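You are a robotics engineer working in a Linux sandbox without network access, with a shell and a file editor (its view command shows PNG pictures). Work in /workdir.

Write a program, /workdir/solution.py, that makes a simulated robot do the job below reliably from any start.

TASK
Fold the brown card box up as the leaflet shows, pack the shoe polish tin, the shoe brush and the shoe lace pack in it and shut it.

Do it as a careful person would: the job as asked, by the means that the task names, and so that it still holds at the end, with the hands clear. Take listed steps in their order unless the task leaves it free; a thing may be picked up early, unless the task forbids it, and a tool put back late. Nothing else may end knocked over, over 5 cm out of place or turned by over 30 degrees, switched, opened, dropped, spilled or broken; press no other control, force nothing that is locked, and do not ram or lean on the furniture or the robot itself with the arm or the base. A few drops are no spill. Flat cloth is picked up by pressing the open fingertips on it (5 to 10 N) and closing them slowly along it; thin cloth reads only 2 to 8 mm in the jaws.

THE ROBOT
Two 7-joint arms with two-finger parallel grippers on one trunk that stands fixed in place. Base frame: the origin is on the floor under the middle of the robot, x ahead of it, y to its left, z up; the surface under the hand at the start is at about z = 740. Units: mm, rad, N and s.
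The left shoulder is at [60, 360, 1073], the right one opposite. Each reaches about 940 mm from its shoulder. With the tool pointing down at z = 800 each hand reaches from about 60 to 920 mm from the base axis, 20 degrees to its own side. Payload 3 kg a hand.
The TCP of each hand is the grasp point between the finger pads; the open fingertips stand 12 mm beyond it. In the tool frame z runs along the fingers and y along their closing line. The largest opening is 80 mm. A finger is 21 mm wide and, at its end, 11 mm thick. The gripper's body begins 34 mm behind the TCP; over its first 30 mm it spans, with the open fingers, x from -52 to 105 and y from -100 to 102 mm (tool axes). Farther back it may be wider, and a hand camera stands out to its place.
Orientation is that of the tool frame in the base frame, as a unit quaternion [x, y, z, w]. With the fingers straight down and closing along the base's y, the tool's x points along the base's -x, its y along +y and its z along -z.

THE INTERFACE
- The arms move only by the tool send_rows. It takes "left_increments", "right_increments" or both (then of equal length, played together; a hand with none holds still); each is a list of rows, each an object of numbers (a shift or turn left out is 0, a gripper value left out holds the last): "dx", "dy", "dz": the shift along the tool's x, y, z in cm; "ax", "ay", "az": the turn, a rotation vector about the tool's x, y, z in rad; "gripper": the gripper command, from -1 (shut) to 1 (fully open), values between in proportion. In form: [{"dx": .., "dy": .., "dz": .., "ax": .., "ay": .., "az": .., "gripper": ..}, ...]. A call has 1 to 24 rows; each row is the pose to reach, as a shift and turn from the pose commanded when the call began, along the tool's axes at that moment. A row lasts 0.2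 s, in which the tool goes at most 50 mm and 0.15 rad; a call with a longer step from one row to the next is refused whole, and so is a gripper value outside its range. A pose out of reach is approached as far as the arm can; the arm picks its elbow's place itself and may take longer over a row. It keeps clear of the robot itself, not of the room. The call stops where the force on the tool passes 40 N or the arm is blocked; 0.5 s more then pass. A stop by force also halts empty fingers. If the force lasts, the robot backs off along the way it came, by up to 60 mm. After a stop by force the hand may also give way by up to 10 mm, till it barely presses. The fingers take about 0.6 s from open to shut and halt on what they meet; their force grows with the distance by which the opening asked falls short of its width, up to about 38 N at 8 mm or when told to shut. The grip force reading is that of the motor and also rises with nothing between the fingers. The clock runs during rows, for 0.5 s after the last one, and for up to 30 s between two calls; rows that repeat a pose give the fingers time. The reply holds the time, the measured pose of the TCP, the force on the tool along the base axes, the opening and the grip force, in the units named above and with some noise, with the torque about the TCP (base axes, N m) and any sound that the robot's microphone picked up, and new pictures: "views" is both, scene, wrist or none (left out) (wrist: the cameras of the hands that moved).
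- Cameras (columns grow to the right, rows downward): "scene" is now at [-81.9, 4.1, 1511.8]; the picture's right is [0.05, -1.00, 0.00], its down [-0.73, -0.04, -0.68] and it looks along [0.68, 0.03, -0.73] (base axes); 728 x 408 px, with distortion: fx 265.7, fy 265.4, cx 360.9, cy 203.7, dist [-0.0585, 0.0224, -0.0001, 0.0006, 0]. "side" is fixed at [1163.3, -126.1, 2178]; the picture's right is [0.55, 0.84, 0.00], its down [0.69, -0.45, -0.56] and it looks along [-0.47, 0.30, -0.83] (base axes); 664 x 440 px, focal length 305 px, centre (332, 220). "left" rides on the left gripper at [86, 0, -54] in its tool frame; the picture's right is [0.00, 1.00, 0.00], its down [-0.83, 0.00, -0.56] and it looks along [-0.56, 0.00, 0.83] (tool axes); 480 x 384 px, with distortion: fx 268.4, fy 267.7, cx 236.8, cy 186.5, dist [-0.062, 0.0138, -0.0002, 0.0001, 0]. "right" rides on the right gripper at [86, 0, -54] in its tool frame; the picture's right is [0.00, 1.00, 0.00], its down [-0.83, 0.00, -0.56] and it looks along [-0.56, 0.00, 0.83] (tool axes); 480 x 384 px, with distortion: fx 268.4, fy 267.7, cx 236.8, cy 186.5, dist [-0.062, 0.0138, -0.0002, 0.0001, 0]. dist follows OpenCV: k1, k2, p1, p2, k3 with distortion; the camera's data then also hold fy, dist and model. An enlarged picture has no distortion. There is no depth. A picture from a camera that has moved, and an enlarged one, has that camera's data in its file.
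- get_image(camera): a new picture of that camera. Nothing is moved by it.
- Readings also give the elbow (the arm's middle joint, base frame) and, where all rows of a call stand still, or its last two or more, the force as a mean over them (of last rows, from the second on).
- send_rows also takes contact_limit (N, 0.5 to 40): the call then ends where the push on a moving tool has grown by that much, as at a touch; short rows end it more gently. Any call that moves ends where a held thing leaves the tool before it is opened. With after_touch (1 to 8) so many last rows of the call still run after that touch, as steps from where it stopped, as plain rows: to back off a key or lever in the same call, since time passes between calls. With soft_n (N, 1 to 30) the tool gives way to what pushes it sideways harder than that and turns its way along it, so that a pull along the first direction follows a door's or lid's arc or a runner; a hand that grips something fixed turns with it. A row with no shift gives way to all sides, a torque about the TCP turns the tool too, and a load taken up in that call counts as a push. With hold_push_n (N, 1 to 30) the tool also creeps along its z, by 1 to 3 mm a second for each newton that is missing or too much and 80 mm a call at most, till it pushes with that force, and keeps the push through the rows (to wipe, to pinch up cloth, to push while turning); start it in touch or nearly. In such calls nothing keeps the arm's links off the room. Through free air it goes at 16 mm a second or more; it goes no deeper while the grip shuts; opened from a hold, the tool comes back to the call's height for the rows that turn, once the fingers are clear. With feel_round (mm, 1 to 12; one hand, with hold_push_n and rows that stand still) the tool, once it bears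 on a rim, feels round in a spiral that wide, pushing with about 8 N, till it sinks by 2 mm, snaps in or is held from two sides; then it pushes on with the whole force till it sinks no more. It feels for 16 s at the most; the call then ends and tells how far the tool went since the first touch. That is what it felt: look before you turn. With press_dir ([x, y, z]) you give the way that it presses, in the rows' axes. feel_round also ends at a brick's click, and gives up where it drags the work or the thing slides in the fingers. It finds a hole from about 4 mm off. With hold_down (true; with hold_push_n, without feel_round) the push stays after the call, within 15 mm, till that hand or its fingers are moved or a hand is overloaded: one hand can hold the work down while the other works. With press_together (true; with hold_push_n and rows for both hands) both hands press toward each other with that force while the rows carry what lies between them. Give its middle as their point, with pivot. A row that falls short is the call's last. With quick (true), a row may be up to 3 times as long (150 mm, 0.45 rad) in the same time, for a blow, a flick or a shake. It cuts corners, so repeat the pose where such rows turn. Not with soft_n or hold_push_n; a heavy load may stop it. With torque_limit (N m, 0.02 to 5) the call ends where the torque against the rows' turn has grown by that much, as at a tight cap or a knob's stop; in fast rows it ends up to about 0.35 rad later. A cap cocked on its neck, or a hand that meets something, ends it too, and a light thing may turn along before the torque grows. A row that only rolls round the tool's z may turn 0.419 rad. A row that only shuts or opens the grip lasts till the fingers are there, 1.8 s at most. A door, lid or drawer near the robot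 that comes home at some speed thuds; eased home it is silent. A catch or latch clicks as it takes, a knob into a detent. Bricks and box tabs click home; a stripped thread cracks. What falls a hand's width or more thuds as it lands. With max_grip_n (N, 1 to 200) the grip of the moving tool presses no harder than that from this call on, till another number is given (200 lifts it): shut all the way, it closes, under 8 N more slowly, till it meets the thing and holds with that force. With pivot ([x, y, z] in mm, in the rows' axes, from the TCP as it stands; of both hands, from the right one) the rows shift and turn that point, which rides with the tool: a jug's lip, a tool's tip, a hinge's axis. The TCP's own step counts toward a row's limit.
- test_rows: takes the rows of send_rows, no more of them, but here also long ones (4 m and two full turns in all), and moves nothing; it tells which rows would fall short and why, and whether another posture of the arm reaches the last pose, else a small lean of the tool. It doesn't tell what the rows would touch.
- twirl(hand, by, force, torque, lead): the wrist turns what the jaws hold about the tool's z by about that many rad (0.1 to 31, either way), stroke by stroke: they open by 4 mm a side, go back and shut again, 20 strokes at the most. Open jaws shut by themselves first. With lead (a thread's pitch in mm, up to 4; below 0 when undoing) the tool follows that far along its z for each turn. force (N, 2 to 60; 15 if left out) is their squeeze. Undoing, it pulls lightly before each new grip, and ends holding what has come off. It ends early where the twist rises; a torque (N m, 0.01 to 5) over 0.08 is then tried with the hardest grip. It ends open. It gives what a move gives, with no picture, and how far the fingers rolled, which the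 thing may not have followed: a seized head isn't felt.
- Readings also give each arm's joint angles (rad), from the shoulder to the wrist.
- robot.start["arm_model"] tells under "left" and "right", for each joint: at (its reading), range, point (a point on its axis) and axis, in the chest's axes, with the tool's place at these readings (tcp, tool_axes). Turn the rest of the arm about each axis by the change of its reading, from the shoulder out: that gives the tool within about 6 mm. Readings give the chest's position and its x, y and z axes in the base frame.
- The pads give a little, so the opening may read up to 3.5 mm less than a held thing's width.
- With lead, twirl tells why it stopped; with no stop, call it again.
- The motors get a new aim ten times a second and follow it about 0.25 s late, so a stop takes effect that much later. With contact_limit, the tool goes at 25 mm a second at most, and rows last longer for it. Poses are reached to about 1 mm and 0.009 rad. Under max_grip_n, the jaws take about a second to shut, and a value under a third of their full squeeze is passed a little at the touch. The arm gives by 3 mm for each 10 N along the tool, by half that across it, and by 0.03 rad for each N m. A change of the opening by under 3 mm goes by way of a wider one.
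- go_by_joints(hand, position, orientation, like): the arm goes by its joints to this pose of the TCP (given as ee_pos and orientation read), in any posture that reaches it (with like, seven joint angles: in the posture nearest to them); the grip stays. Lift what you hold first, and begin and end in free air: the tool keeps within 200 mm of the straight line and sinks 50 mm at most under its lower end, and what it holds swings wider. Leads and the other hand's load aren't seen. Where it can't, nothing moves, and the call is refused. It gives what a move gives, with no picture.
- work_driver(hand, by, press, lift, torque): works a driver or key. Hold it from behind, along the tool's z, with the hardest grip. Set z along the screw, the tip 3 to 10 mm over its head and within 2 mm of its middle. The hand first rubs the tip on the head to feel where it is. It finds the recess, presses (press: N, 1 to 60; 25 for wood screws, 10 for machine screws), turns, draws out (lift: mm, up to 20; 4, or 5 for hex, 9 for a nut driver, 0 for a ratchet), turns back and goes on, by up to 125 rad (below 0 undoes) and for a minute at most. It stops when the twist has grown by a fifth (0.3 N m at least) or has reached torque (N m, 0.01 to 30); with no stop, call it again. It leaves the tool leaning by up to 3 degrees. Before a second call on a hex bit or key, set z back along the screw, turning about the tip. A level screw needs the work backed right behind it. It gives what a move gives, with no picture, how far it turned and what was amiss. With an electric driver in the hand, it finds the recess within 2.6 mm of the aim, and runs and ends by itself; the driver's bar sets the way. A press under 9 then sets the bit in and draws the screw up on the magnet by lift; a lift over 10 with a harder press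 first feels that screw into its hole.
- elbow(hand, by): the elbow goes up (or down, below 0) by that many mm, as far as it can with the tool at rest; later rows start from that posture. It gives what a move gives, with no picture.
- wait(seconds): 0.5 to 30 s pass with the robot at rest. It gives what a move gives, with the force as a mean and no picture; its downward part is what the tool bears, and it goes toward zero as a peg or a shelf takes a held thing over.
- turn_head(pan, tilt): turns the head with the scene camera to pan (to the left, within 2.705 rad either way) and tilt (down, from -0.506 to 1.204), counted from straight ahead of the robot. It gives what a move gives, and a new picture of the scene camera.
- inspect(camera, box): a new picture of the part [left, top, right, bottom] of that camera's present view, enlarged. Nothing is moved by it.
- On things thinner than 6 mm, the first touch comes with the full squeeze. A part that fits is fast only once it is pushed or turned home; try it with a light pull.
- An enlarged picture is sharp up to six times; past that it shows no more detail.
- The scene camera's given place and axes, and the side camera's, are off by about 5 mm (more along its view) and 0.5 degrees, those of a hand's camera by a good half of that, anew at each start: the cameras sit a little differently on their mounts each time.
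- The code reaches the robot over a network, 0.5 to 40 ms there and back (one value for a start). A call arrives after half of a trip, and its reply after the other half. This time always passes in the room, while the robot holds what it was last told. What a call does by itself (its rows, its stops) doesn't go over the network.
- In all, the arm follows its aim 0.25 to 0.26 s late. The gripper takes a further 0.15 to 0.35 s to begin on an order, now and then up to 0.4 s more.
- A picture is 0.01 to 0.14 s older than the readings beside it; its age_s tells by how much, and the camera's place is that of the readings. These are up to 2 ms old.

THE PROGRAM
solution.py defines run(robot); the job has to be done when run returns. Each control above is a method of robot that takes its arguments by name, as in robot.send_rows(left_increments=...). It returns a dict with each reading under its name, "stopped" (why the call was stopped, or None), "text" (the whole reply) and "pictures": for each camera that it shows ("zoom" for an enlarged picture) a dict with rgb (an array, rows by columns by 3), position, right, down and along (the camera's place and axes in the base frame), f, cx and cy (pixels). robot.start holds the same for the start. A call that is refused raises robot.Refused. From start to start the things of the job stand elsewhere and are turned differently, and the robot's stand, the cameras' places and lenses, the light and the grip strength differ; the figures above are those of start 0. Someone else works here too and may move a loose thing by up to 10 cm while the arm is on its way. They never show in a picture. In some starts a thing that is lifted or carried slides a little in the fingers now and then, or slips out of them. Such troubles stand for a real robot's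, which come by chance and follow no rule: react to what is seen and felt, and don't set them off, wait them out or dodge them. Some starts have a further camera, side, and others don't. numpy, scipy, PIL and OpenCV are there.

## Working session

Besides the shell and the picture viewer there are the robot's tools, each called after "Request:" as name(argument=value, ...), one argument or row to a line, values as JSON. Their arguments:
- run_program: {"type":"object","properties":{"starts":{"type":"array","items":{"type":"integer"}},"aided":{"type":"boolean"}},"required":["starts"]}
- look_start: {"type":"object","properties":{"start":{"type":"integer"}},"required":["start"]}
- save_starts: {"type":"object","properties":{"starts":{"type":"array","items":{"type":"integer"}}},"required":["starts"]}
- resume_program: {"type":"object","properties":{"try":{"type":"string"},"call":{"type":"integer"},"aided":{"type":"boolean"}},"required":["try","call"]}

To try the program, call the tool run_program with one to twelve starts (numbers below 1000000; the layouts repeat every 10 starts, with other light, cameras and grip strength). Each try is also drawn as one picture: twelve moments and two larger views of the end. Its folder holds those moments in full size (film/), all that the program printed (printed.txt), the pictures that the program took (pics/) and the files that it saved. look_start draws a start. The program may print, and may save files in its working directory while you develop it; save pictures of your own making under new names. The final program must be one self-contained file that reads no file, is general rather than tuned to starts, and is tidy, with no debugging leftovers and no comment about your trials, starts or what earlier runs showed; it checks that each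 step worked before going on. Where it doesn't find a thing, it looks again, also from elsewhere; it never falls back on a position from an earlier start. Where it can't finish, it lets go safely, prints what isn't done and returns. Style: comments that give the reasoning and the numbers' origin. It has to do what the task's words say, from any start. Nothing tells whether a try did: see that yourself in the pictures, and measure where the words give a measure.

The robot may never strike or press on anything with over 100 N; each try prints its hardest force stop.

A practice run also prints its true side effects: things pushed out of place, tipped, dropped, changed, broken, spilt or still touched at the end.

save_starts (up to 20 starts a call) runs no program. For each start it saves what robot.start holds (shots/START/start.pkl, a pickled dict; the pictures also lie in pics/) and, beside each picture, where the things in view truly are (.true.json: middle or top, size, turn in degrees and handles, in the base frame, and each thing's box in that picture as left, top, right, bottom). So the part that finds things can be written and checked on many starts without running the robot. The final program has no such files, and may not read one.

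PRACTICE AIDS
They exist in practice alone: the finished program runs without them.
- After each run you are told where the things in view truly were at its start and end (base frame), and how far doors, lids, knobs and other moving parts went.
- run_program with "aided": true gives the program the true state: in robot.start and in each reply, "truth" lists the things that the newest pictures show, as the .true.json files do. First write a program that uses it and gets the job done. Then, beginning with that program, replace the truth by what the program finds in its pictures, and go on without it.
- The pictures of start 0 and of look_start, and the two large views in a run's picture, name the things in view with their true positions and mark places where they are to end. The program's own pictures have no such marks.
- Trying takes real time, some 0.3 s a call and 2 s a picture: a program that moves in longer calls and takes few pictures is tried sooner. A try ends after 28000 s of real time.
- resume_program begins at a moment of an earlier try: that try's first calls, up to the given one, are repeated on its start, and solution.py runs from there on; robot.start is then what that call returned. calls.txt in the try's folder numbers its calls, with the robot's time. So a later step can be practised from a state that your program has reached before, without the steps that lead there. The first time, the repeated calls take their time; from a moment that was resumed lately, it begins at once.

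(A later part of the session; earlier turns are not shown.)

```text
truly, at the start (base frame, mm): brown card box middle [655.0, -27.0, 741.0], turned -118.0 degrees; shoe polish tin middle [656.0, 278.0, 749.0], turned -76.0 degrees; brown card box inside top [658.0, -29.0, 742.0], turned -118.0 degrees; shoe brush middle [648.0, -281.0, 751.0], turned -78.0 degrees; shoe lace pack middle [722.0, -268.0, 749.0], turned -69.0 degrees; brown card box right inner wall middle [578.0, -171.0, 741.0], turned to -0.0 degrees (shut 90.0, open 0.0); brown card box right wall top middle [591.0, -146.0, 741.0], turned to -0.0 degrees (shut 90.0, open 0.0); brown card box right back ear middle [672.0, -149.0, 741.0], turned to 0.0 degrees (shut 90.0, open 0.0); brown card box right outer wall middle [604.0, -121.0, 741.0], turned to -0.0 degrees (shut 90.0, open 0.0); brown card box right lid wing middle [743.0, -178.0, 741.0], turned to 0.0 degrees (shut 90.0, open 0.0); brown card box left front ear middle [638.0, 95.0, 741.0], turned to -0.0 degrees (shut 90.0, open 0.0); brown card box right front ear middle [544.0, -80.0, 741.0], turned to -0.0 degrees (shut 90.0, open 0.0); brown card box front wall middle [589.0, 8.0, 741.0], turned to 0.0 degrees (shut 90.0, open 0.0); brown card box back wall middle [721.0, -62.0, 741.0], turned to -0.0 degrees (shut 90.0, open 0.0); brown card box lid middle [785.0, -97.0, 741.0], turned to -0.0 degrees (shut 90.0, open 0.0); brown card box left outer wall middle [705.0, 67.0, 741.0], turned to -0.0 degrees (shut 90.0, open 0.0)
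truly, at the end (base frame, mm): brown card box middle [597.0, 8.0, 741.0], turned -93.0 degrees; shoe polish tin middle [598.0, 45.0, 751.0], turned -80.0 degrees; brown card box inside top [601.0, 8.0, 742.0], turned -93.0 degrees; shoe brush middle [598.0, -37.0, 753.0], turned -179.0 degrees; shoe lace pack middle [596.0, -1.0, 751.0], turned 177.0 degrees; brown card box right wall top middle [593.0, -71.0, 793.0], turned to 86.6 degrees (shut 90.0, open 0.0); brown card box right back ear middle [620.0, -72.0, 765.0], turned to 89.4 degrees (shut 90.0, open 0.0); brown card box right outer wall middle [593.0, -73.0, 767.0], turned to 89.5 degrees (shut 90.0, open 0.0); brown card box right inner wall middle [593.0, -68.0, 768.0], turned to 92.5 degrees (shut 90.0, open 0.0); brown card box right lid wing middle [593.0, -65.0, 772.0], turned to 88.8 degrees (shut 90.0, open 0.0); brown card box left wall top middle [602.0, 87.0, 793.0], turned to 89.8 degrees (shut 90.0, open 0.0); brown card box right front ear middle [564.0, -69.0, 767.0], turned to 89.4 degrees (shut 90.0, open 0.0); brown card box left front ear middle [572.0, 88.0, 767.0], turned to 89.4 degrees (shut 90.0, open 0.0); brown card box left outer wall middle [602.0, 89.0, 767.0], turned to 89.5 degrees (shut 90.0, open 0.0); brown card box left lid wing middle [601.0, 81.0, 772.0], turned to 88.8 degrees (shut 90.0, open 0.0); brown card box left inner wall middle [601.0, 84.0, 768.0], turned to 89.4 degrees (shut 90.0, open 0.0)
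truly, parts that move: brown card box right inner wall turns from 90 (shut) to 0 (open) degrees: -0 at the start, -0 to 116.3 on the way, 92.5 at the end; brown card box right wall top turns from 90 (shut) to 0 (open) degrees: -0 at the start, -0.4 to 88.4 on the way, 86.6 at the end; brown card box right back ear turns from 90 (shut) to 0 (open) degrees: 0 at the start, -1.1 to 156.1 on the way, 89.4 at the end; brown card box right outer wall turns from 90 (shut) to 0 (open) degrees: -0 at the start, -2 to 91.2 on the way, 89.5 at the end; brown card box right lid wing turns from 90 (shut) to 0 (open) degrees: 0 at the start, 0 to 154.1 on the way, 88.8 at the end; brown card box left front ear turns from 90 (shut) to 0 (open) degrees: -0 at the start, -2.4 to 156.4 on the way, 89.4 at the end; brown card box right front ear turns from 90 (shut) to 0 (open) degrees: -0 at the start, -2.4 to 154.9 on the way, 89.4 at the end; brown card box front wall turns from 90 (shut) to 0 (open) degrees: 0 at the start, 0 to 138.6 on the way, 85.8 at the end
The box is folded, packed and shut.

start 139: the program ran to its end; ended at 617 s after 267 calls; force stops 0; side effects: none; picture: runs/084_start139/film.png
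truly, at the start (base frame, mm): brown card box middle [613.0, -2.0, 741.0], turned -90.0 degrees; shoe polish tin middle [624.0, 334.0, 749.0], turned -86.0 degrees; brown card box inside top [617.0, -2.0, 742.0], turned -90.0 degrees; shoe brush middle [615.0, -334.0, 751.0], turned -88.0 degrees; shoe lace pack middle [728.0, -262.0, 749.0], turned -78.0 degrees; brown card box left inner wall middle [613.0, 161.0, 741.0], turned to -0.0 degrees (shut 90.0, open 0.0); brown card box left wall top middle [613.0, 134.0, 741.0], turned to -0.0 degrees (shut 90.0, open 0.0); brown card box left outer wall middle [613.0, 105.0, 741.0], turned to -0.0 degrees (shut 90.0, open 0.0); brown card box left front ear middle [540.0, 97.0, 741.0], turned to -0.0 degrees (shut 90.0, open 0.0); brown card box left back ear middle [686.0, 98.0, 741.0], turned to 0.0 degrees (shut 90.0, open 0.0); brown card box left lid wing middle [762.0, 90.0, 741.0], turned to 0.0 degrees (shut 90.0, open 0.0); brown card box front wall middle [539.0, -2.0, 741.0], turned to 0.0 degrees (shut 90.0, open 0.0); brown card box right inner wall middle [614.0, -165.0, 741.0], turned to -0.0 degrees (shut 90.0, open 0.0); brown card box back wall middle [688.0, -2.0, 741.0], turned to -0.0 degrees (shut 90.0, open 0.0); brown card box right wall top middle [614.0, -137.0, 741.0], turned to -0.0 degrees (shut 90.0, open 0.0); brown card box right outer wall middle [613.0, -109.0, 741.0], turned to -0.0 degrees (shut 90.0, open 0.0)
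truly, at the end (base frame, mm): brown card box middle [590.0, 34.0, 741.0], turned -92.0 degrees; shoe polish tin middle [587.0, 71.0, 751.0], turned -84.0 degrees; brown card box inside top [594.0, 34.0, 742.0], turned -92.0 degrees; shoe brush middle [587.0, -9.0, 753.0], turned 178.0 degrees; shoe lace pack middle [586.0, 25.0, 751.0], turned 178.0 degrees; brown card box right wall top middle [587.0, -45.0, 793.0], turned to 87.8 degrees (shut 90.0, open 0.0); brown card box right back ear middle [614.0, -46.0, 765.0], turned to 89.4 degrees (shut 90.0, open 0.0); brown card box right outer wall middle [587.0, -47.0, 767.0], turned to 89.5 degrees (shut 90.0, open 0.0); brown card box right inner wall middle [587.0, -42.0, 768.0], turned to 91.4 degrees (shut 90.0, open 0.0); brown card box right lid wing middle [587.0, -39.0, 772.0], turned to 89.8 degrees (shut 90.0, open 0.0); brown card box left wall top middle [592.0, 113.0, 793.0], turned to 88.2 degrees (shut 90.0, open 0.0); brown card box right front ear middle [557.0, -44.0, 767.0], turned to 89.5 degrees (shut 90.0, open 0.0); brown card box left front ear middle [563.0, 114.0, 767.0], turned to 89.4 degrees (shut 90.0, open 0.0); brown card box left outer wall middle [592.0, 115.0, 767.0], turned to 89.5 degrees (shut 90.0, open 0.0); brown card box left lid wing middle [591.0, 107.0, 772.0], turned to 88.8 degrees (shut 90.0, open 0.0); brown card box left inner wall middle [592.0, 110.0, 768.0], turned to 91.0 degrees (shut 90.0, open 0.0)
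truly, parts that move: brown card box left inner wall turns from 90 (shut) to 0 (open) degrees: -0 at the start, -0 to 107.8 on the way, 91 at the end; brown card box left wall top turns from 90 (shut) to 0 (open) degrees: -0 at the start, -0.2 to 92.7 on the way, 88.2 at the end; brown card box left outer wall turns from 90 (shut) to 0 (open) degrees: -0 at the start, -2 to 90.7 on the way, 89.5 at the end; brown card box left front ear turns from 90 (shut) to 0 (open) degrees: -0 at the start, -1.9 to 156.9 on the way, 89.4 at the end; brown card box left back ear turns from 90 (shut) to 0 (open) degrees: 0 at the start, -4.1 to 152.4 on the way, 89.3 at the end; brown card box left lid wing turns from 90 (shut) to 0 (open) degrees: 0 at the start, -1.3 to 161.1 on the way, 88.8 at the end; brown card box front wall turns from 90 (shut) to 0 (open) degrees: 0 at the start, 0 to 138.2 on the way, 85.4 at the end; brown card box right inner wall turns from 90 (shut) to 0 (open) degrees: -0 at the start, -0 to 107.8 on the way, 91.4 at the end
The box is folded, packed and shut.
```

```bash
cd /workdir; python3 - <<'E'
from PIL import Image, ImageDraw
ims=[]
for s in range(130,140):
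    im=Image.open(f'runs/084_start{s}/film.png')
    c=im.crop((710,600,1210,1000)).convert('RGB')
    ImageDraw.Draw(c).text((5,5),str(s),fill=(255,0,0))
    ims.append(c)
print(im.size)
W=Image.new('RGB',(2000,1200),'white')
for i,c in enumerate(ims): W.paste(c,((i%4)*500,(i//4)*400))
W.save('/tmp/ends084.png')
E
for s in 130 131 132 133 134 135 136 137 138 139; do echo "== $s"; cat runs/084_start$s/printed.txt; grep -i -c "left the tool" runs/084_start$s/calls.txt; ls runs/084_start$s/film | tail -3; done; head -5 runs/084_start132/calls.txt; ls runs/084_start132
```

```text
(1280, 1000)
== 130
The box is folded, packed and shut.
0
09_419s.png
10_548s.png
11_655s.png
== 131
The box is folded, packed and shut.
0
09_436s.png
10_545s.png
11_643s.png
== 132
The box is folded, packed and shut.
0
09_457s.png
10_596s.png
11_699s.png
== 133
The box is folded, packed and shut.
0
09_442s.png
10_548s.png
11_659s.png
== 134
The box is folded, packed and shut.
0
09_412s.png
10_517s.png
11_634s.png
== 135
The box is folded, packed and shut.
0
09_439s.png
10_546s.png
11_652s.png
== 136
The box is folded, packed and shut.
0
09_435s.png
10_542s.png
11_665s.png
== 137
The box is folded, packed and shut.
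0
09_413s.png
10_517s.png
11_636s.png
== 138
The box is folded, packed and shut.
0
09_423s.png
10_531s.png
11_649s.png
== 139
The box is folded, packed and shut.
0
09_406s.png
10_504s.png
11_617s.png
1 4.8 s send_rows
2 8.1 s send_rows
3 15.5 s send_rows
4 17.2 s send_rows
5 18.4 s send_rows
calls.txt
film
film.png
pics
printed.txt
solution.py
```

View /tmp/ends084.png

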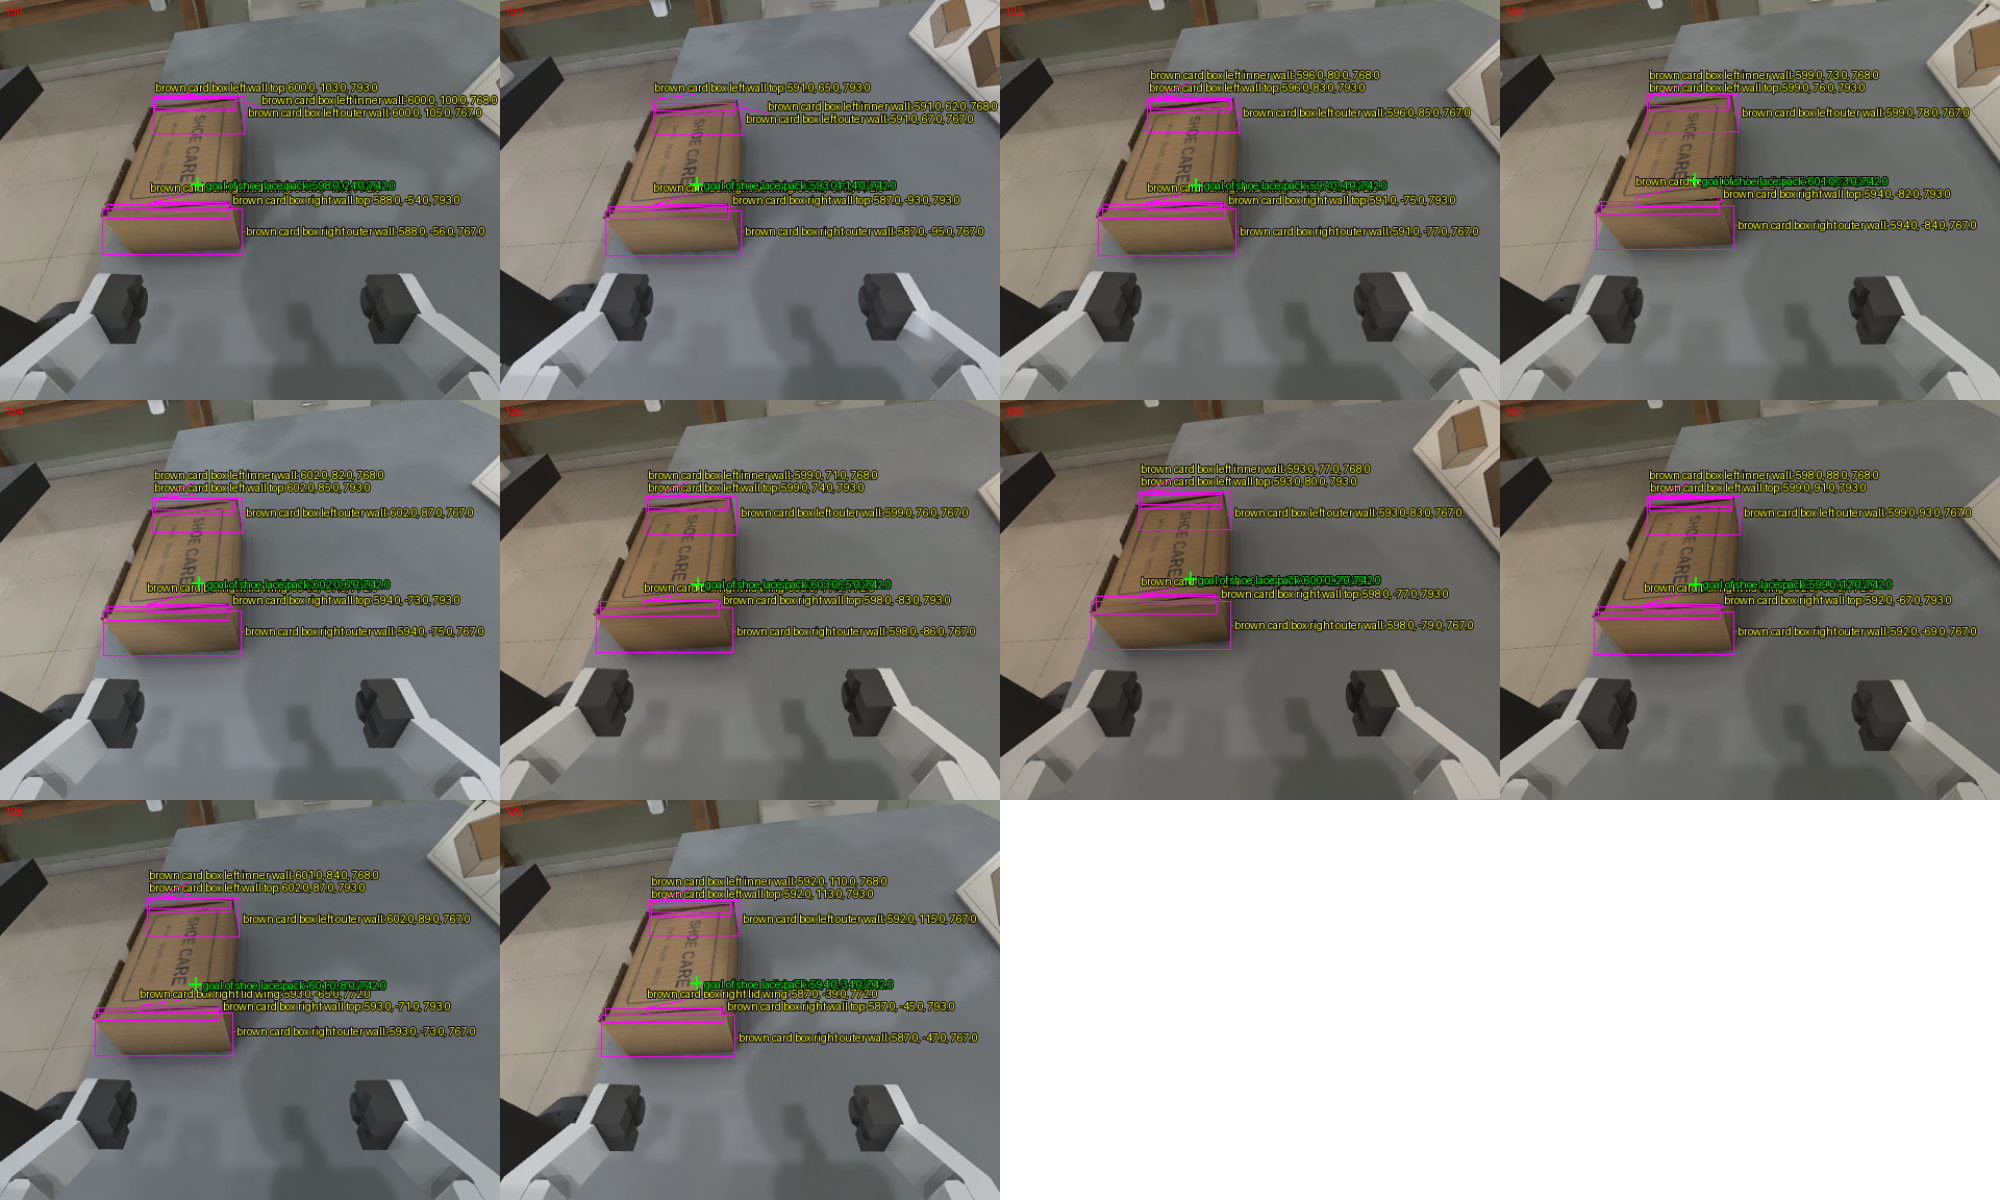

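```bash
cd /workdir; cat dev/v2/p_pack.py; sed -n 1,119p dev/v2/k_look.py
```

```text
# --------------------------------------------------------------------------------------------------------- packing

# Each thing's length and width, its berth (u, v), the fingertips' height over its underside, their height as they
# let go, and the stroke (from v to v) that first clears the berth. The fingers' roots reach the side walls with the
# pads at v = +-46, so tin and brush are set down nearer to the middle and pushed out to 40 and -46. That leaves room
# for the lace pack but not for the fingers beside it: they stop just over the brush (25), with 17 mm left to drop.
Thing = namedtuple('Thing', 'length width u v grip release stroke')
THINGS = {'tin': Thing(50, 50, -3, 12, 10, 13.5, None),
          'brush': Thing(80, 26, 2, -31, 9, 12.5, (-30, 2)),
          'lace pack': Thing(60, 30, 0, -9, 8, 27.5, (0, -20))}
ROOM = 195  # a thing nearer to the box's middle than this would bring the gripper's body down on the side wall


def find(arms, box, name):
    """Where the thing is: by the newest pictures, else from over the box, else from over each side of the table."""
    def tours():
        yield arms.views()
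        for u, v, h, yaw in ((-45, 125, 170, 0), (0, 300, 200, 0), (130, 260, 200, -90)):
            yield arms.visit(**{hand: [station(box, hand), box.pose(u, v * s, h, yaw * s, gap=80)]
                                for hand, s in SIDE.items()})
    for views in tours():
        for view in views:
            place = spot(view, box, name)
            if place is not None:
                return place
    raise Failure('the %s is not to be seen' % name)


def slide(arms, box, by):
    """Takes the box by its front wall and slides it this far to the left."""
    holder, goal = 'left' if by > 0 else 'right', Box(box.point(0, by), box.yaw, box.angles)
    take_front(arms, box, holder)
    arms.move(10, **{holder: front_pinch(goal, holder, 86)})
    leave_front(arms, goal, holder)
    return look(arms, goal)


def make_room(arms, box, hand, start, end):
    """Pushes the thing that went in last toward its side wall with the shut fingers, unless they land on something.
    They go 4 mm below the tin's top; 3 mm deeper, the gripper's body would bear on the walls and drag the box."""
    def at(v, h):
        return box.pose(-3, v, h, 0, (0, -3 * SIDE[hand]))
    arms.move(**{hand: [at(start, 100), at(start, 75)]})
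    arms.move(15, **{hand: at(start, 34)})
    if arms.attempt(5, contact_limit=5, **{hand: at(start, 17)}):
        arms.move(4, **{hand: [at(end, 17)] * 3 + [at((start + end) / 2, 20)]})
    return rise_and_look(arms, box, hand)


def rise_and_look(arms, box, hand):
    """Takes the hand straight up out of the box, opens it to clear its camera's view, and measures the box's place."""
    above = arms.raised(hand, TABLE + 100 - arms.aim[hand].tip[2])
    arms.move(20, max_grip_n=200, **{hand: above})
    found, share = locate(arms.visit(**{hand: above._replace(gap=80)}), box)
    return found if share > LIKELY else look(arms, box)


def pick(arms, box, hand, name, place):
    """Grips the thing across its width, after a look from close by in case it has been moved. The hand goes into
    the box at u = -3, clear of the lid, so it takes the thing as far off its middle as the berth is from there."""
    s, thing = SIDE[hand], THINGS[name]

    def over(h, gap):
        yaw = box.yaw if name == 'tin' else (place[2] + 90 + 60 * s) % 180 - 90 - 60 * s
        return Pose(np.r_[place[:2] - (3 + thing.u) * ray(yaw), TABLE + h], yaw, np.zeros(2), gap)
    arms.move(**{hand: station(box, hand, gap=80)})
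    for _ in range(4):
        place, before = spot(arms.visit(**{hand: over(70, 80)})[0], box, name), place
        if place is None or abs(box.local(place)[1]) < ROOM - 10:
            return False
        if np.linalg.norm(place[:2] - before[:2]) < 10:
            break
    arms.move(15, **{hand: over(32, thing.width + 20)})
    if arms.attempt(5, contact_limit=5, **{hand: over(thing.grip, thing.width + 20)}):
        if arms.grip(hand, 0, max_grip_n=20) > thing.width - 12:  # a thing on its side is up to 12 narrower
            return True
    arms.grip(hand, thing.width + 20, max_grip_n=200)
    arms.move(**{hand: arms.raised(hand, 60)})
    return False


def put_in(arms, box, hand, name):
    """Carries the thing low over the table, so that it can't fall far, lifts it over the wall and sets it down.
    If it has slid in the fingers and meets a wall, it is tried 6 mm to either side, and at last taken back."""
    s, thing = SIDE[hand], THINGS[name]

    def at(h, u=-3):
        # The lean keeps the gripper's body, which is lower on the side of the other arm, off the far wall.
        return box.pose(u, thing.v, h, 0, (0, -3 * s if thing.v * s < 25 else 0))

    def carry(step, way, **options):
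        """Tells whether the thing is still held."""
        arms.attempt(step, **{hand: way}, **options)
        return arms.gap(hand) > thing.width - 12 and not arms.lost_hold()
    way = [arms.aim[hand], arms.raised(hand, 34), box.pose(-8, 205 * s, 43), box.pose(-8, 205 * s, 85), at(85)]
    held = carry(25, way[1:])
    for u in (-3, 3, -9):
        held = held and carry(12, [at(75, u), at(70, u)]) and carry(5, at(thing.release, u), contact_limit=5)
        if not held or arms.aim[hand].tip[2] < TABLE + 45:
            break
    else:
        if carry(25, way[:0:-1]):
            carry(5, way[0], contact_limit=5)
    arms.grip(hand, thing.width + 8)


def fetch(arms, box, name, place):
    """One go at bringing the thing into the box, which ends with a new picture of it."""
    v = box.local(place)[1]
    hand = 'left' if v > 0 else 'right'
    s, other = SIDE[hand], OTHER[hand]
    if abs(v) < ROOM:
        return slide(arms, box, v - (ROOM + 10) * s)
    try:
        arms.move(**{hand: station(box, hand), other: [station(box, other), box.aside(station(box, other), -45 * s)]})
        if THINGS[name].stroke:
            box = make_room(arms, box, hand, *THINGS[name].stroke)
        if pick(arms, box, hand, name, place):
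            put_in(arms, box, hand, name)
            return rise_and_look(arms, box, hand)
    except Stopped:
        withdraw(arms, box)
    return look(arms, box)


def pack(arms, box, name):
    for _ in range(7):
        place = find(arms, box, name)
        if box.holds(place):
            return box
        box = fetch(arms, box, name, place)
    raise Failure('the %s does not get into the box' % name)


def outermost(box, name, place):
    """How far from the box's middle the thing reaches toward a side wall."""
    thing, turned = THINGS[name], 0 if name == 'tin' else place[2] - box.yaw
    return abs(box.local(place)[1]) + (thing.length * abs(sind(turned)) + thing.width * abs(cosd(turned))) / 2


def nudge(arms, box, place):
    """Draws a thing 18 mm from the side wall under the shut fingers, as near to that wall as their roots let them.
    The other hand stands against the far wall, or the box would come along."""
    u, v = box.local(place)
    hand = 'left' if v > 0 else 'right'
    s, other, u = SIDE[hand], OTHER[hand], np.clip(u, -20, 0)

    def stop(v):
        return box.pose(u, -v * s, 28, -90 * s, (0, 63 * s), 30)
    arms.move(**{hand: [station(box, hand), box.pose(u, 50 * s, 100), box.pose(u, 50 * s, 60)],
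                 other: [station(box, other), station(box, other, 90, 40), stop(150)]})
    arms.move(10, **{other: stop(89)})
    arms.attempt(5, contact_limit=4, **{hand: box.pose(u, 50 * s, 14)})
    pressed = arms.raised(hand, -1.5)
    arms.attempt(3, **{hand: [pressed, box.aside(pressed, -18 * s)]})
    arms.move(20, **{hand: arms.raised(hand, 75), other: stop(170)})


def clear_sides(arms, box):
    """The wings come down 70 mm from the middle. A thing that has slipped farther out would be in their way."""
    for _ in range(4):
        box = look(arms, box, hinges=['back'])
        seen = [(name, spot(view, box, name)) for view in arms.views() for name in THINGS]
        far = [place for name, place in seen
               if place is not None and box.holds(place) and outermost(box, name, place) > 69]
        if not far:
            break
        nudge(arms, box, far[0])
    else:
        box = look(arms, box)
    if abs(box.origin[1]) > 45:  # slid aside for a thing: back to where both hands reach the lid
        box = slide(arms, box, -box.origin[1])
    return box


# -------------------------------------------------------------------------------------------- looking and checking

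def station(box, hand, yaw=0, lean=0, gap=0):
    """Beside the box, where the hand can turn without reaching the card. lean points it toward the box."""
    s = SIDE[hand]
    return box.pose(-45, 215 * s, 120, yaw * s, (0, -lean * s), gap)


def look(arms, box, angles=None, hinges=(), hands=SIDE, seen=()):
    """Looks at the box, which should have these angles by now, and measures its place, them and the hinges, in the
    new views and those just seen. In doubt it looks from the side too, and if it sees no box, anew from higher up."""
    angles = angles or {}
    box = box.bent(angles)
    out = 125 if len(hands) == 2 else 175  # half a gripper's length apart, and more from a hand that holds the card
    for height in (170, 240):
        views, seen = list(seen), ()
        for u, v, h, yaw in ((-45, out, height, 0), (-20, out + 45, height - 20, -90)):
            views += arms.visit(**{hand: [station(box, hand), box.pose(u, v * SIDE[hand], h, yaw * SIDE[hand])]
                                   for hand in hands})
            found, share = locate(views, box, [*angles, *hinges])
            if share > SURE and all(abs(found.angle(hinge) - angle) < 7 for hinge, angle in angles.items()):
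                break
        if share > LIKELY:
            return found
    raise Failure('the box is not to be seen, or is not shaped as it should be')


def way_out(arms, hand):
    """Opens the fingers a little, gives them time, and draws them back along themselves and then up."""
    loose = arms.aim[hand]._replace(gap=min(arms.gap(hand) + 16, 80))
    back = shifted(loose, -70 * axes(loose)[:, 2])
    return [loose] * 4 + [back, shifted(back, [0, 0, max(TABLE + 120 - back.tip[2], 0)])]


def withdraw(arms, box, hands=SIDE):
    """Takes the hands from wherever a move was stopped to their stations. A hand under load reads some mm off its
    commanded pose, so that is read anew there, at rest in free air."""
    ways = {}
    for hand in hands:
        way, rest = way_out(arms, hand), station(box, hand)
        ways[hand] = way + [shifted(rest, [0, 0, way[-1].tip[2] - rest.tip[2]])] + [rest] * 4
    arms.move(20, max_grip_n=200, **ways)
    arms.aim.update({hand: arms.measured(hand, 0) for hand in hands})


def achieve(arms, box, act, angles, least, hinges=(), hands=SIDE, prepare=None):
    """Acts and looks till the creases in angles, which should come to rest at these, stand at more than least."""
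    for _ in range(3):
        box = prepare(arms, box) if prepare else box
        try:
            act(arms, box)
        except Stopped:
            withdraw(arms, box, hands)
        box = look(arms, box, angles, hinges, hands, arms.views())
        if all(box.angle(hinge) > least for hinge in angles):
            return box
    raise Failure('the crease of the %s does not stay folded' % ' or the '.join(angles))


# ------------------------------------------------------------------------------------ the blank to the table's edge

OVERHANG = 74.0  # the edge lies this far before the base's middle: half of the front wall stands over it


def survey(arms):
    """Finds the blank and the table's edge, and fits the cameras' mounts on the way: the blank is seen with each
    hand turned two ways, which tells a camera's error from the blank's place. Gives the blank and its goal."""
    views = arms.views()
    for nearer in (0, 35, -35):
        # The search covers the table between the arms, and every turn of the blank with its lid away from them.
        box, _ = refine(views, search(views, Box([640, 0, TABLE], 0), 160, 70), (12, 8, 5))
        stand = Box(box.origin - [nearer, 0, 0], 0)
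        along = arms.visit(**{hand: stand.pose(-40, 130 * s, 190) for hand, s in SIDE.items()})
        across = arms.visit(**{hand: stand.pose(40, 110 * s, 190, -90 * s) for hand, s in SIDE.items()})
        box, share = refine(views + along + across, box, (12, 8, 5, 3, 2.5), mounts=list(arms.mounts.values()))
        edge = table_edge(across)
        if share > SURE and edge:
            break
        for mount in arms.mounts.values():
            mount[:] = 0
        views = across
    else:
        raise Failure('the blank or the edge of the table is not to be seen')
    # The hands work low on both sides of the blank, so it goes midway between the things that lie there.
    places = [spot(view, box, name) for view in along + across for name in THINGS]
    sides = [place[1] for place in places if place is not None] + [-340, 340]
    lane = (min(y for y in sides if y > box.origin[1]) + max(y for y in sides if y < box.origin[1])) / 2
    lane = np.clip(lane, -30, 30)  # within this, both hands reach all their poses
    return box, Box([edge[0] + edge[1] * lane + OVERHANG, lane, TABLE], 0)


def drag(arms, box, goal):
    """Slides the blank to its goal under the shut fingers of both hands, pressed 3.5 mm deep (8 N) on its side
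    flaps, in strokes of 80 mm at most. The card lags by about a fifth, so each stroke goes that much farther."""
    def at(blank, hand, h):
        # The fingers must press where the table still bears the card at the end of the stroke.
        short = goal.origin[0] - OVERHANG + 25 - blank.point(0, 150 * SIDE[hand])[0]
        return blank.pose(np.clip(short, 0, 32), 150 * SIDE[hand], h, -blank.yaw)

    def both(h):
        return {hand: at(box, hand, h) for hand in SIDE}
    for _ in range(10):
        found, share = locate(arms.visit(**both(150)), box)
        box = found if share > SURE else look(arms, box)
        shift, swing = goal.origin - box.origin, goal.yaw - box.yaw
        if abs(shift[0]) < 5 and abs(shift[1]) < 10 and abs(swing) < 2.5:
            return box
        part = min(1, 80 / max(np.linalg.norm(goal.point(0, 150 * s) - box.point(0, 150 * s)) for s in (1, -1)))
        shift, swing = part * shift, part * swing
        stroke = [Box(box.origin + shift * [1.25 * t, 1.1 * min(1, 2 * t), 0], box.yaw + 1.25 * swing * t)
                  for t in np.arange(1, 9) / 8]
        arms.move(**both(25))
        if arms.attempt(8, **both(6)) and arms.attempt(3, **both(-1.5)):
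            arms.attempt(5, **{hand: [at(blank, hand, -1.5) for blank in stroke] for hand in SIDE})
        arms.move(15, **{hand: arms.raised(hand, 30) for hand in SIDE})
        box = Box(box.origin + shift, box.yaw + swing)
    raise Failure('the blank does not slide to the edge of the table')
```

```bash
cd /workdir; for s in 130 131 132 133 134 135 136 137 138 139; do echo "== $s: $(ls runs/084_start$s/pics | grep png | sed 's/.png//' | tr '\n' ' ')"; done; for s in 131 132 136; do echo "== $s"; awk '{d=$2-p; p=$2; printf "%s:%.1f%s ", $1, d, ($4=="send_rows"?"":"w")} END{print ""}' runs/084_start$s/calls.txt; done
```

```text
== 130: 000_left 000_right 000_scene 000_side 001_left 001_right 002_left 002_right 004_left 004_right 012_left 012_right 020_left 020_right 027_left 027_right 042_right 055_right 084_left 084_right 113_left 113_right 140_left 140_right 160_right 179_left 179_right 193_left 210_left 210_right 213_left 223_left 224_left 224_right 232_right 234_right 245_right 246_left 246_right 247_left 247_right 248_left 248_right 256_right 258_right 268_right 269_left 269_right 282_left 283_left 283_right 301_right 302_right 324_right 
== 131: 000_left 000_right 000_scene 000_side 001_left 001_right 002_left 002_right 004_left 004_right 012_left 012_right 020_left 020_right 034_right 046_right 075_left 075_right 104_left 104_right 131_left 131_right 151_right 172_left 172_right 186_left 203_left 203_right 206_left 216_left 217_left 217_right 225_right 227_right 237_right 238_left 238_right 239_left 239_right 240_left 240_right 247_right 250_right 260_right 261_left 261_right 275_left 276_left 276_right 294_right 295_right 317_right 
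== 132: 000_left 000_right 000_scene 000_side 001_left 001_right 002_left 002_right 004_left 004_right 013_left 013_right 021_left 021_right 035_right 047_right 076_left 076_right 105_left 105_right 132_left 132_right 152_right 172_left 172_right 187_left 203_left 203_right 207_left 216_left 217_left 217_right 225_right 227_right 237_right 238_left 238_right 239_left 239_right 247_right 249_right 256_right 264_left 264_right 271_right 273_right 283_right 284_left 284_right 292_left 292_right 305_left 306_left 306_right 324_right 325_right 347_right 
== 133: 000_left 000_right 000_scene 000_side 001_left 001_right 003_left 003_right 004_left 004_right 013_left 013_right 021_left 021_right 035_right 048_right 077_left 077_right 106_left 106_right 133_left 133_right 134_left 134_right 156_right 179_left 179_right 193_left 209_left 209_right 213_left 223_left 224_left 224_right 231_right 233_right 243_right 244_left 244_right 245_left 245_right 253_right 255_right 266_right 267_left 267_right 280_left 281_left 281_right 300_right 301_right 322_right 
== 134: 000_left 000_right 000_scene 000_side 001_left 001_right 003_left 003_right 004_left 004_right 013_left 013_right 021_left 021_right 035_right 048_right 077_left 077_right 106_left 106_right 133_left 133_right 153_right 173_left 173_right 187_left 204_left 204_right 207_left 217_left 218_left 218_right 226_right 228_right 238_right 239_left 239_right 240_left 240_right 241_left 241_right 248_right 251_right 260_right 261_left 261_right 274_left 275_left 275_right 294_right 295_right 315_right 
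== 135: 000_left 000_right 000_scene 000_side 001_left 001_right 002_left 002_right 004_left 004_right 013_left 013_right 021_left 021_right 035_right 048_right 077_left 077_right 106_left 106_right 133_left 133_right 153_right 176_left 176_right 190_left 207_left 207_right 210_left 220_left 221_left 221_right 229_right 231_right 242_right 243_left 243_right 244_left 244_right 252_right 254_right 265_right 266_left 266_right 279_left 280_left 280_right 298_right 299_right 321_right 
== 136: 000_left 000_right 000_scene 000_side 001_left 001_right 002_left 002_right 004_left 004_right 012_left 012_right 020_left 020_right 034_right 047_right 076_left 076_right 105_left 105_right 132_left 132_right 152_right 175_left 175_right 189_left 206_left 206_right 209_left 219_left 220_left 220_right 228_right 230_right 238_right 245_right 247_right 257_right 258_left 258_right 259_left 259_right 267_right 269_right 278_right 279_left 279_right 293_left 294_left 294_right 312_right 313_right 332_right 
== 137: 000_left 000_right 000_scene 000_side 001_left 001_right 002_left 002_right 004_left 004_right 013_left 013_right 021_left 021_right 035_right 047_right 076_left 076_right 105_left 105_right 132_left 132_right 152_right 172_left 172_right 187_left 204_left 204_right 207_left 217_left 218_left 218_right 226_right 228_right 238_right 239_left 239_right 240_left 240_right 241_left 241_right 248_right 251_right 260_right 261_left 261_right 274_left 275_left 275_right 294_right 295_right 316_right 
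== 138: 000_left 000_right 000_scene 000_side 001_left 001_right 002_left 002_right 004_left 004_right 012_left 012_right 020_left 020_right 034_right 046_right 075_left 075_right 104_left 104_right 131_left 131_right 151_right 175_left 175_right 189_left 206_left 206_right 209_left 219_left 220_left 220_right 228_right 230_right 241_right 242_left 242_right 243_left 243_right 250_right 252_right 263_right 264_left 264_right 277_left 278_left 278_right 297_right 298_right 319_right 
== 139: 000_left 000_right 000_scene 000_side 001_left 001_right 002_left 002_right 004_left 004_right 012_left 012_right 026_right 038_right 067_left 067_right 096_left 096_right 124_left 124_right 144_right 165_left 165_right 179_left 196_left 196_right 199_left 209_left 210_left 210_right 211_left 211_right 219_right 221_right 231_right 232_left 232_right 233_left 233_right 234_left 234_right 242_right 244_right 255_right 256_left 256_right 269_left 270_left 270_right 289_right 290_right 311_right 
== 131
1:4.8 2:3.4 3:7.3 4:1.8 5:1.1 6:1.1 7:5.4 8:0.9 9:1.7 10:1.6 11:1.1 12:1.1 13:4.5 14:0.9 15:1.8 16:6.1 17:2.0 18:0.8 19:1.7 20:3.3 21:3.0w 22:2.8 23:1.8 24:1.3 25:1.7 26:2.7 27:3.3 28:4.3 29:1.3 30:1.1 31:1.1 32:3.5w 33:2.7 34:2.2 35:2.3 36:5.3 37:1.4 38:1.1 39:5.8 40:2.0 41:0.9 42:1.7 43:3.0 44:2.0w 45:1.7 46:3.7 47:1.1 48:1.4 49:0.7 50:1.7 51:1.7 52:4.9 53:7.5w 54:2.5 55:0.9 56:1.5 57:4.5 58:6.6 59:1.5 60:1.7 61:1.5 62:1.5 63:1.6 64:2.7 65:1.3 66:1.3 67:3.9 68:0.9 69:1.3 70:3.1 71:1.7 72:3.3 73:3.5w 74:2.2 75:1.5 76:3.7 77:3.5w 78:2.1 79:0.9 80:4.0 81:8.1 82:1.5 83:1.8 84:1.5 85:1.5 86:1.3 87:2.7 88:1.5 89:1.3 90:3.9 91:0.9 92:1.1 93:3.2 94:1.7 95:3.3 96:3.5w 97:2.1 98:1.5 99:3.7 100:3.5w 101:2.2 102:1.0 103:4.0 104:8.3 105:1.3 106:1.2 107:0.7 108:4.1 109:1.5 110:3.7 111:2.1 112:1.1 113:1.3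 114:0.9 115:1.3 116:1.7 117:3.3 118:0.7 119:1.5w 120:2.5 121:4.1 122:2.7 123:2.5 124:1.8 125:2.5 126:0.7 127:1.1 128:1.4 129:0.9 130:2.2 131:2.9 132:3.1 133:2.9 134:2.8 135:1.7 136:1.9 137:2.1 138:1.5 139:3.9 140:7.4 141:1.3 142:1.1 143:3.5 144:1.3 145:0.9 146:1.3 147:1.7 148:4.1 149:0.7 150:1.5w 151:1.7 152:4.1 153:2.8 154:2.5 155:1.7 156:2.8 157:0.7 158:1.2 159:1.3 160:0.9 161:2.4 162:2.9 163:1.1 164:1.7 165:1.1 166:1.8 167:4.0 168:4.9 169:1.7 170:2.1 171:1.5 172:1.5 173:1.9 174:4.5 175:1.1 176:2.9 177:1.3 178:1.5 179:1.6 180:3.5 181:1.9 182:2.4 183:1.1 184:1.4 185:3.5 186:1.3 187:1.9 188:2.7 189:3.1 190:1.4 191:1.5 192:1.9 193:4.9 194:0.9 195:3.1 196:1.1 197:1.5 198:1.9 199:3.0 200:2.8 201:2.8 202:2.0 203:2.7 204:1.1 205:1.3 206:2.5 207:2.1 208:1.7 209:1.9 210:3.5 211:1.4 212:1.5 213:1.8 214:6.1 215:0.9 216:0.9 217:2.3 218:1.1 219:1.5 220:1.5 221:3.1 222:8.6 223:3.1 224:1.1 225:1.3 226:1.3 227:3.2 228:3.2 229:1.3 230:1.6 231:1.5 232:5.7 233:1.9 234:2.6 235:9.1 236:3.0 237:1.9 238:1.7 239:1.3 240:3.6 241:2.8 242:4.0 243:1.0 244:0.9 245:1.6 246:3.2 247:1.3 248:1.1 249:1.5 250:5.3 251:0.7 252:5.2 253:4.5 254:1.7 255:1.7 256:1.7 257:1.8 258:1.7 259:4.1 260:1.6 261:1.1 262:1.8 263:1.5 264:1.7 265:1.7 266:4.5w 267:2.5 268:1.1 269:3.0 270:4.3 271:1.1 272:1.5 
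== 132
1:4.8 2:3.3 3:7.4 4:1.7 5:1.2 6:1.1 7:5.3 8:1.3 9:0.9 10:1.7 11:1.6 12:1.1 13:1.1 14:5.4 15:0.9 16:1.7 17:6.3 18:1.3 19:0.7 20:1.7 21:3.3 22:3.0w 23:2.1 24:1.7 25:1.4 26:1.7 27:2.6 28:3.2 29:4.3 30:1.3 31:1.8 32:1.1 33:3.5w 34:2.0 35:1.8 36:2.3 37:5.2 38:1.3 39:1.3 40:5.8 41:2.0 42:0.9 43:1.7 44:2.9 45:2.0w 46:1.7 47:4.3 48:1.0 49:1.4 50:0.7 51:1.7 52:1.8 53:4.9 54:7.5w 55:2.3 56:1.7 57:1.3 58:5.2 59:6.6 60:1.5 61:1.7 62:1.6 63:1.5 64:1.3 65:2.8 66:1.4 67:1.3 68:3.9 69:0.9 70:1.9 71:3.8 72:1.8 73:3.3 74:3.5w 75:2.1 76:1.5 77:3.7 78:3.5w 79:2.1 80:1.7 81:3.9 82:8.9 83:1.5 84:1.7 85:1.5 86:1.5 87:1.2 88:2.7 89:1.3 90:1.3 91:3.9 92:0.9 93:1.1 94:3.1 95:1.7 96:3.3 97:3.5w 98:2.2 99:1.5 100:3.7 101:3.5w 102:2.1 103:1.0 104:4.0 105:9.4 106:1.3 107:1.8 108:0.9 109:4.3 110:1.5 111:3.7 112:1.9 113:1.1 114:1.3 115:0.9 116:1.4 117:1.6 118:4.1 119:0.7 120:1.5w 121:1.7 122:4.1 123:2.7 124:2.5 125:2.1 126:2.4 127:0.7 128:1.1 129:1.3 130:0.9 131:2.3 132:2.9 133:3.1 134:3.1 135:2.7 136:2.0 137:2.0 138:1.8 139:1.5 140:3.9 141:7.3 142:1.3 143:1.1 144:3.5 145:1.3 146:0.9 147:1.3 148:1.1 149:3.3 150:0.7 151:1.5w 152:1.7 153:4.1 154:2.8 155:2.5 156:1.7 157:2.7 158:0.7 159:1.1 160:1.4 161:0.8 162:2.7 163:2.9 164:1.1 165:1.7 166:1.5 167:1.5 168:4.0 169:4.8 170:1.3 171:2.0 172:2.0 173:1.5 174:1.8 175:4.0 176:1.0 177:2.9 178:1.1 179:1.5 180:1.5 181:3.5 182:1.9 183:1.7 184:1.1 185:1.3 186:3.5 187:1.3 188:1.7 189:2.0 190:3.3 191:1.3 192:1.5 193:1.7 194:5.1 195:0.9 196:3.0 197:1.1 198:1.5 199:1.7 200:3.1 201:2.9 202:2.0 203:2.0 204:1.1 205:1.3 206:2.6 207:1.3 208:1.7 209:1.9 210:3.8 211:1.3 212:1.5 213:2.1 214:5.7 215:1.1 216:0.7 217:1.5 218:5.6 219:1.3 220:1.1 221:1.7 222:1.1 223:1.5 224:4.0 225:2.1 226:2.0 227:1.1 228:1.4 229:2.7 230:1.3 231:1.7 232:1.9 233:1.3 234:1.6 235:1.5 236:1.7 237:3.1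 238:0.9 239:2.3 240:1.1 241:1.3 242:1.5 243:3.2 244:7.7 245:1.3 246:1.1 247:1.8 248:1.1 249:1.6 250:3.9 251:5.7 252:3.1 253:1.2 254:2.3 255:1.3 256:3.8 257:2.6 258:1.3 259:1.5 260:1.3 261:5.6 262:1.9 263:2.6 264:9.1 265:2.3 266:1.2 267:1.3 268:1.3 269:3.5 270:3.4 271:3.9 272:0.9 273:0.9 274:1.6 275:3.2 276:1.4 277:1.1 278:1.5 279:5.4 280:0.7 281:5.1 282:4.5 283:1.7 284:1.7 285:1.7 286:1.8 287:1.7 288:4.6 289:1.6 290:1.8 291:1.7 292:1.5 293:1.7 294:1.8 295:4.5w 296:2.5 297:1.1 298:2.9 299:4.4 300:1.2 301:1.5 
== 136
1:4.7 2:3.4 3:7.1 4:1.7 5:1.1 6:1.1 7:5.4 8:0.9 9:1.7 10:1.6 11:1.2 12:1.1 13:5.3 14:0.9 15:1.7 16:5.7 17:1.3 18:0.7 19:1.8 20:3.4 21:3.0w 22:2.2 23:1.7 24:1.3 25:1.7 26:2.6 27:2.5 28:4.4 29:1.3 30:1.1 31:1.1 32:1.1 33:3.5w 34:1.9 35:1.9 36:2.3 37:5.2 38:1.4 39:1.1 40:5.8 41:1.5 42:0.9 43:1.8 44:2.9 45:2.0w 46:1.7 47:3.7 48:1.1 49:1.6 50:0.7 51:1.9 52:1.7 53:4.9 54:7.6w 55:3.0 56:1.7 57:1.3 58:5.3 59:6.5 60:1.5 61:1.8 62:1.5 63:1.5 64:1.3 65:2.7 66:1.3 67:1.4 68:3.9 69:0.9 70:1.1 71:3.1 72:1.7 73:3.4 74:3.5w 75:2.1 76:1.5 77:3.7 78:3.6w 79:2.1 80:1.0 81:4.0 82:8.2 83:1.5 84:1.7 85:1.6 86:1.6 87:1.5 88:2.8 89:1.5 90:1.3 91:3.9 92:0.9 93:1.2 94:3.1 95:1.8 96:3.3 97:3.5w 98:2.1 99:1.5 100:3.8 101:3.5w 102:2.1 103:1.1 104:3.9 105:8.6 106:1.3 107:1.1 108:0.7 109:4.1 110:1.6 111:3.7 112:2.0 113:1.1 114:1.4 115:0.9 116:1.3 117:0.9 118:3.3 119:0.8 120:1.6w 121:1.8 122:4.1 123:2.8 124:2.6 125:1.7 126:2.8 127:0.9 128:3.3 129:1.3 130:0.9 131:2.7 132:2.9 133:3.1 134:2.9 135:2.8 136:2.5 137:2.5 138:2.1 139:1.9 140:1.1 141:1.5 142:4.0 143:7.0 144:1.5 145:1.1 146:3.5 147:1.3 148:0.9 149:1.4 150:1.0 151:3.4 152:0.7 153:1.5w 154:1.7 155:4.1 156:2.7 157:2.5 158:1.8 159:2.2 160:0.7 161:1.1 162:1.9 163:0.9 164:3.1 165:2.9 166:1.3 167:1.7 168:1.2 169:1.5 170:3.9 171:4.9 172:1.5 173:1.8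 174:1.5 175:1.5 176:1.9 177:3.9 178:0.9 179:2.9 180:2.1 181:1.5 182:1.3 183:3.6 184:1.8 185:2.5 186:1.8 187:1.3 188:3.6 189:1.3 190:1.9 191:1.9 192:4.1 193:1.4 194:1.5 195:1.7 196:4.6 197:1.1 198:1.0 199:1.7 200:2.6 201:1.9 202:1.1 203:1.3 204:3.5 205:1.5 206:1.7 207:1.9 208:1.7 209:1.4 210:1.5 211:1.9 212:3.5 213:1.0 214:2.9 215:1.1 216:1.5 217:1.9 218:3.3 219:2.8 220:2.0 221:2.1 222:1.1 223:1.3 224:2.7 225:1.3 226:1.7 227:2.0 228:3.3 229:1.3 230:1.5 231:1.9 232:5.4 233:0.9 234:2.3 235:1.1 236:1.3 237:1.6 238:3.1 239:8.4 240:2.3 241:1.1 242:1.4 243:1.3 244:3.1 245:2.5 246:1.3 247:1.5 248:1.4 249:5.1 250:1.9 251:2.6 252:9.0 253:2.3 254:1.1 255:1.3 256:1.3 257:3.6 258:3.2 259:4.0 260:1.1 261:1.0 262:1.5 263:3.2 264:1.3 265:1.6 266:1.5 267:5.3 268:0.7 269:5.2 270:4.6 271:1.7 272:1.7 273:1.7 274:4.1 275:1.0 276:1.1 277:1.7 278:1.5 279:1.7 280:1.8 281:4.5w 282:2.5 283:1.1 284:2.9 285:4.8 286:1.2 287:1.5 
```

```bash
cd /workdir; python3 - <<'E'
from PIL import Image, ImageDraw
L=[(132,n) for n in '249_right 256_right 264_right 271_right 273_right 283_right 284_right 292_right'.split()]+[(136,n) for n in '228_right 230_right 238_right 245_right 247_right 257_right 259_right 278_right'.split()]
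W=Image.new('RGB',(1920,1536),'white')
for i,(s,n) in enumerate(L):
    c=Image.open(f'runs/084_start{s}/pics/{n}.png').convert('RGB')
    ImageDraw.Draw(c).text((5,5),f'{s} {n}',fill=(255,0,0))
    W.paste(c,((i%4)*480,(i//4)*384))
W.save('/tmp/re084.png')
E
```

```text
(no output)
```

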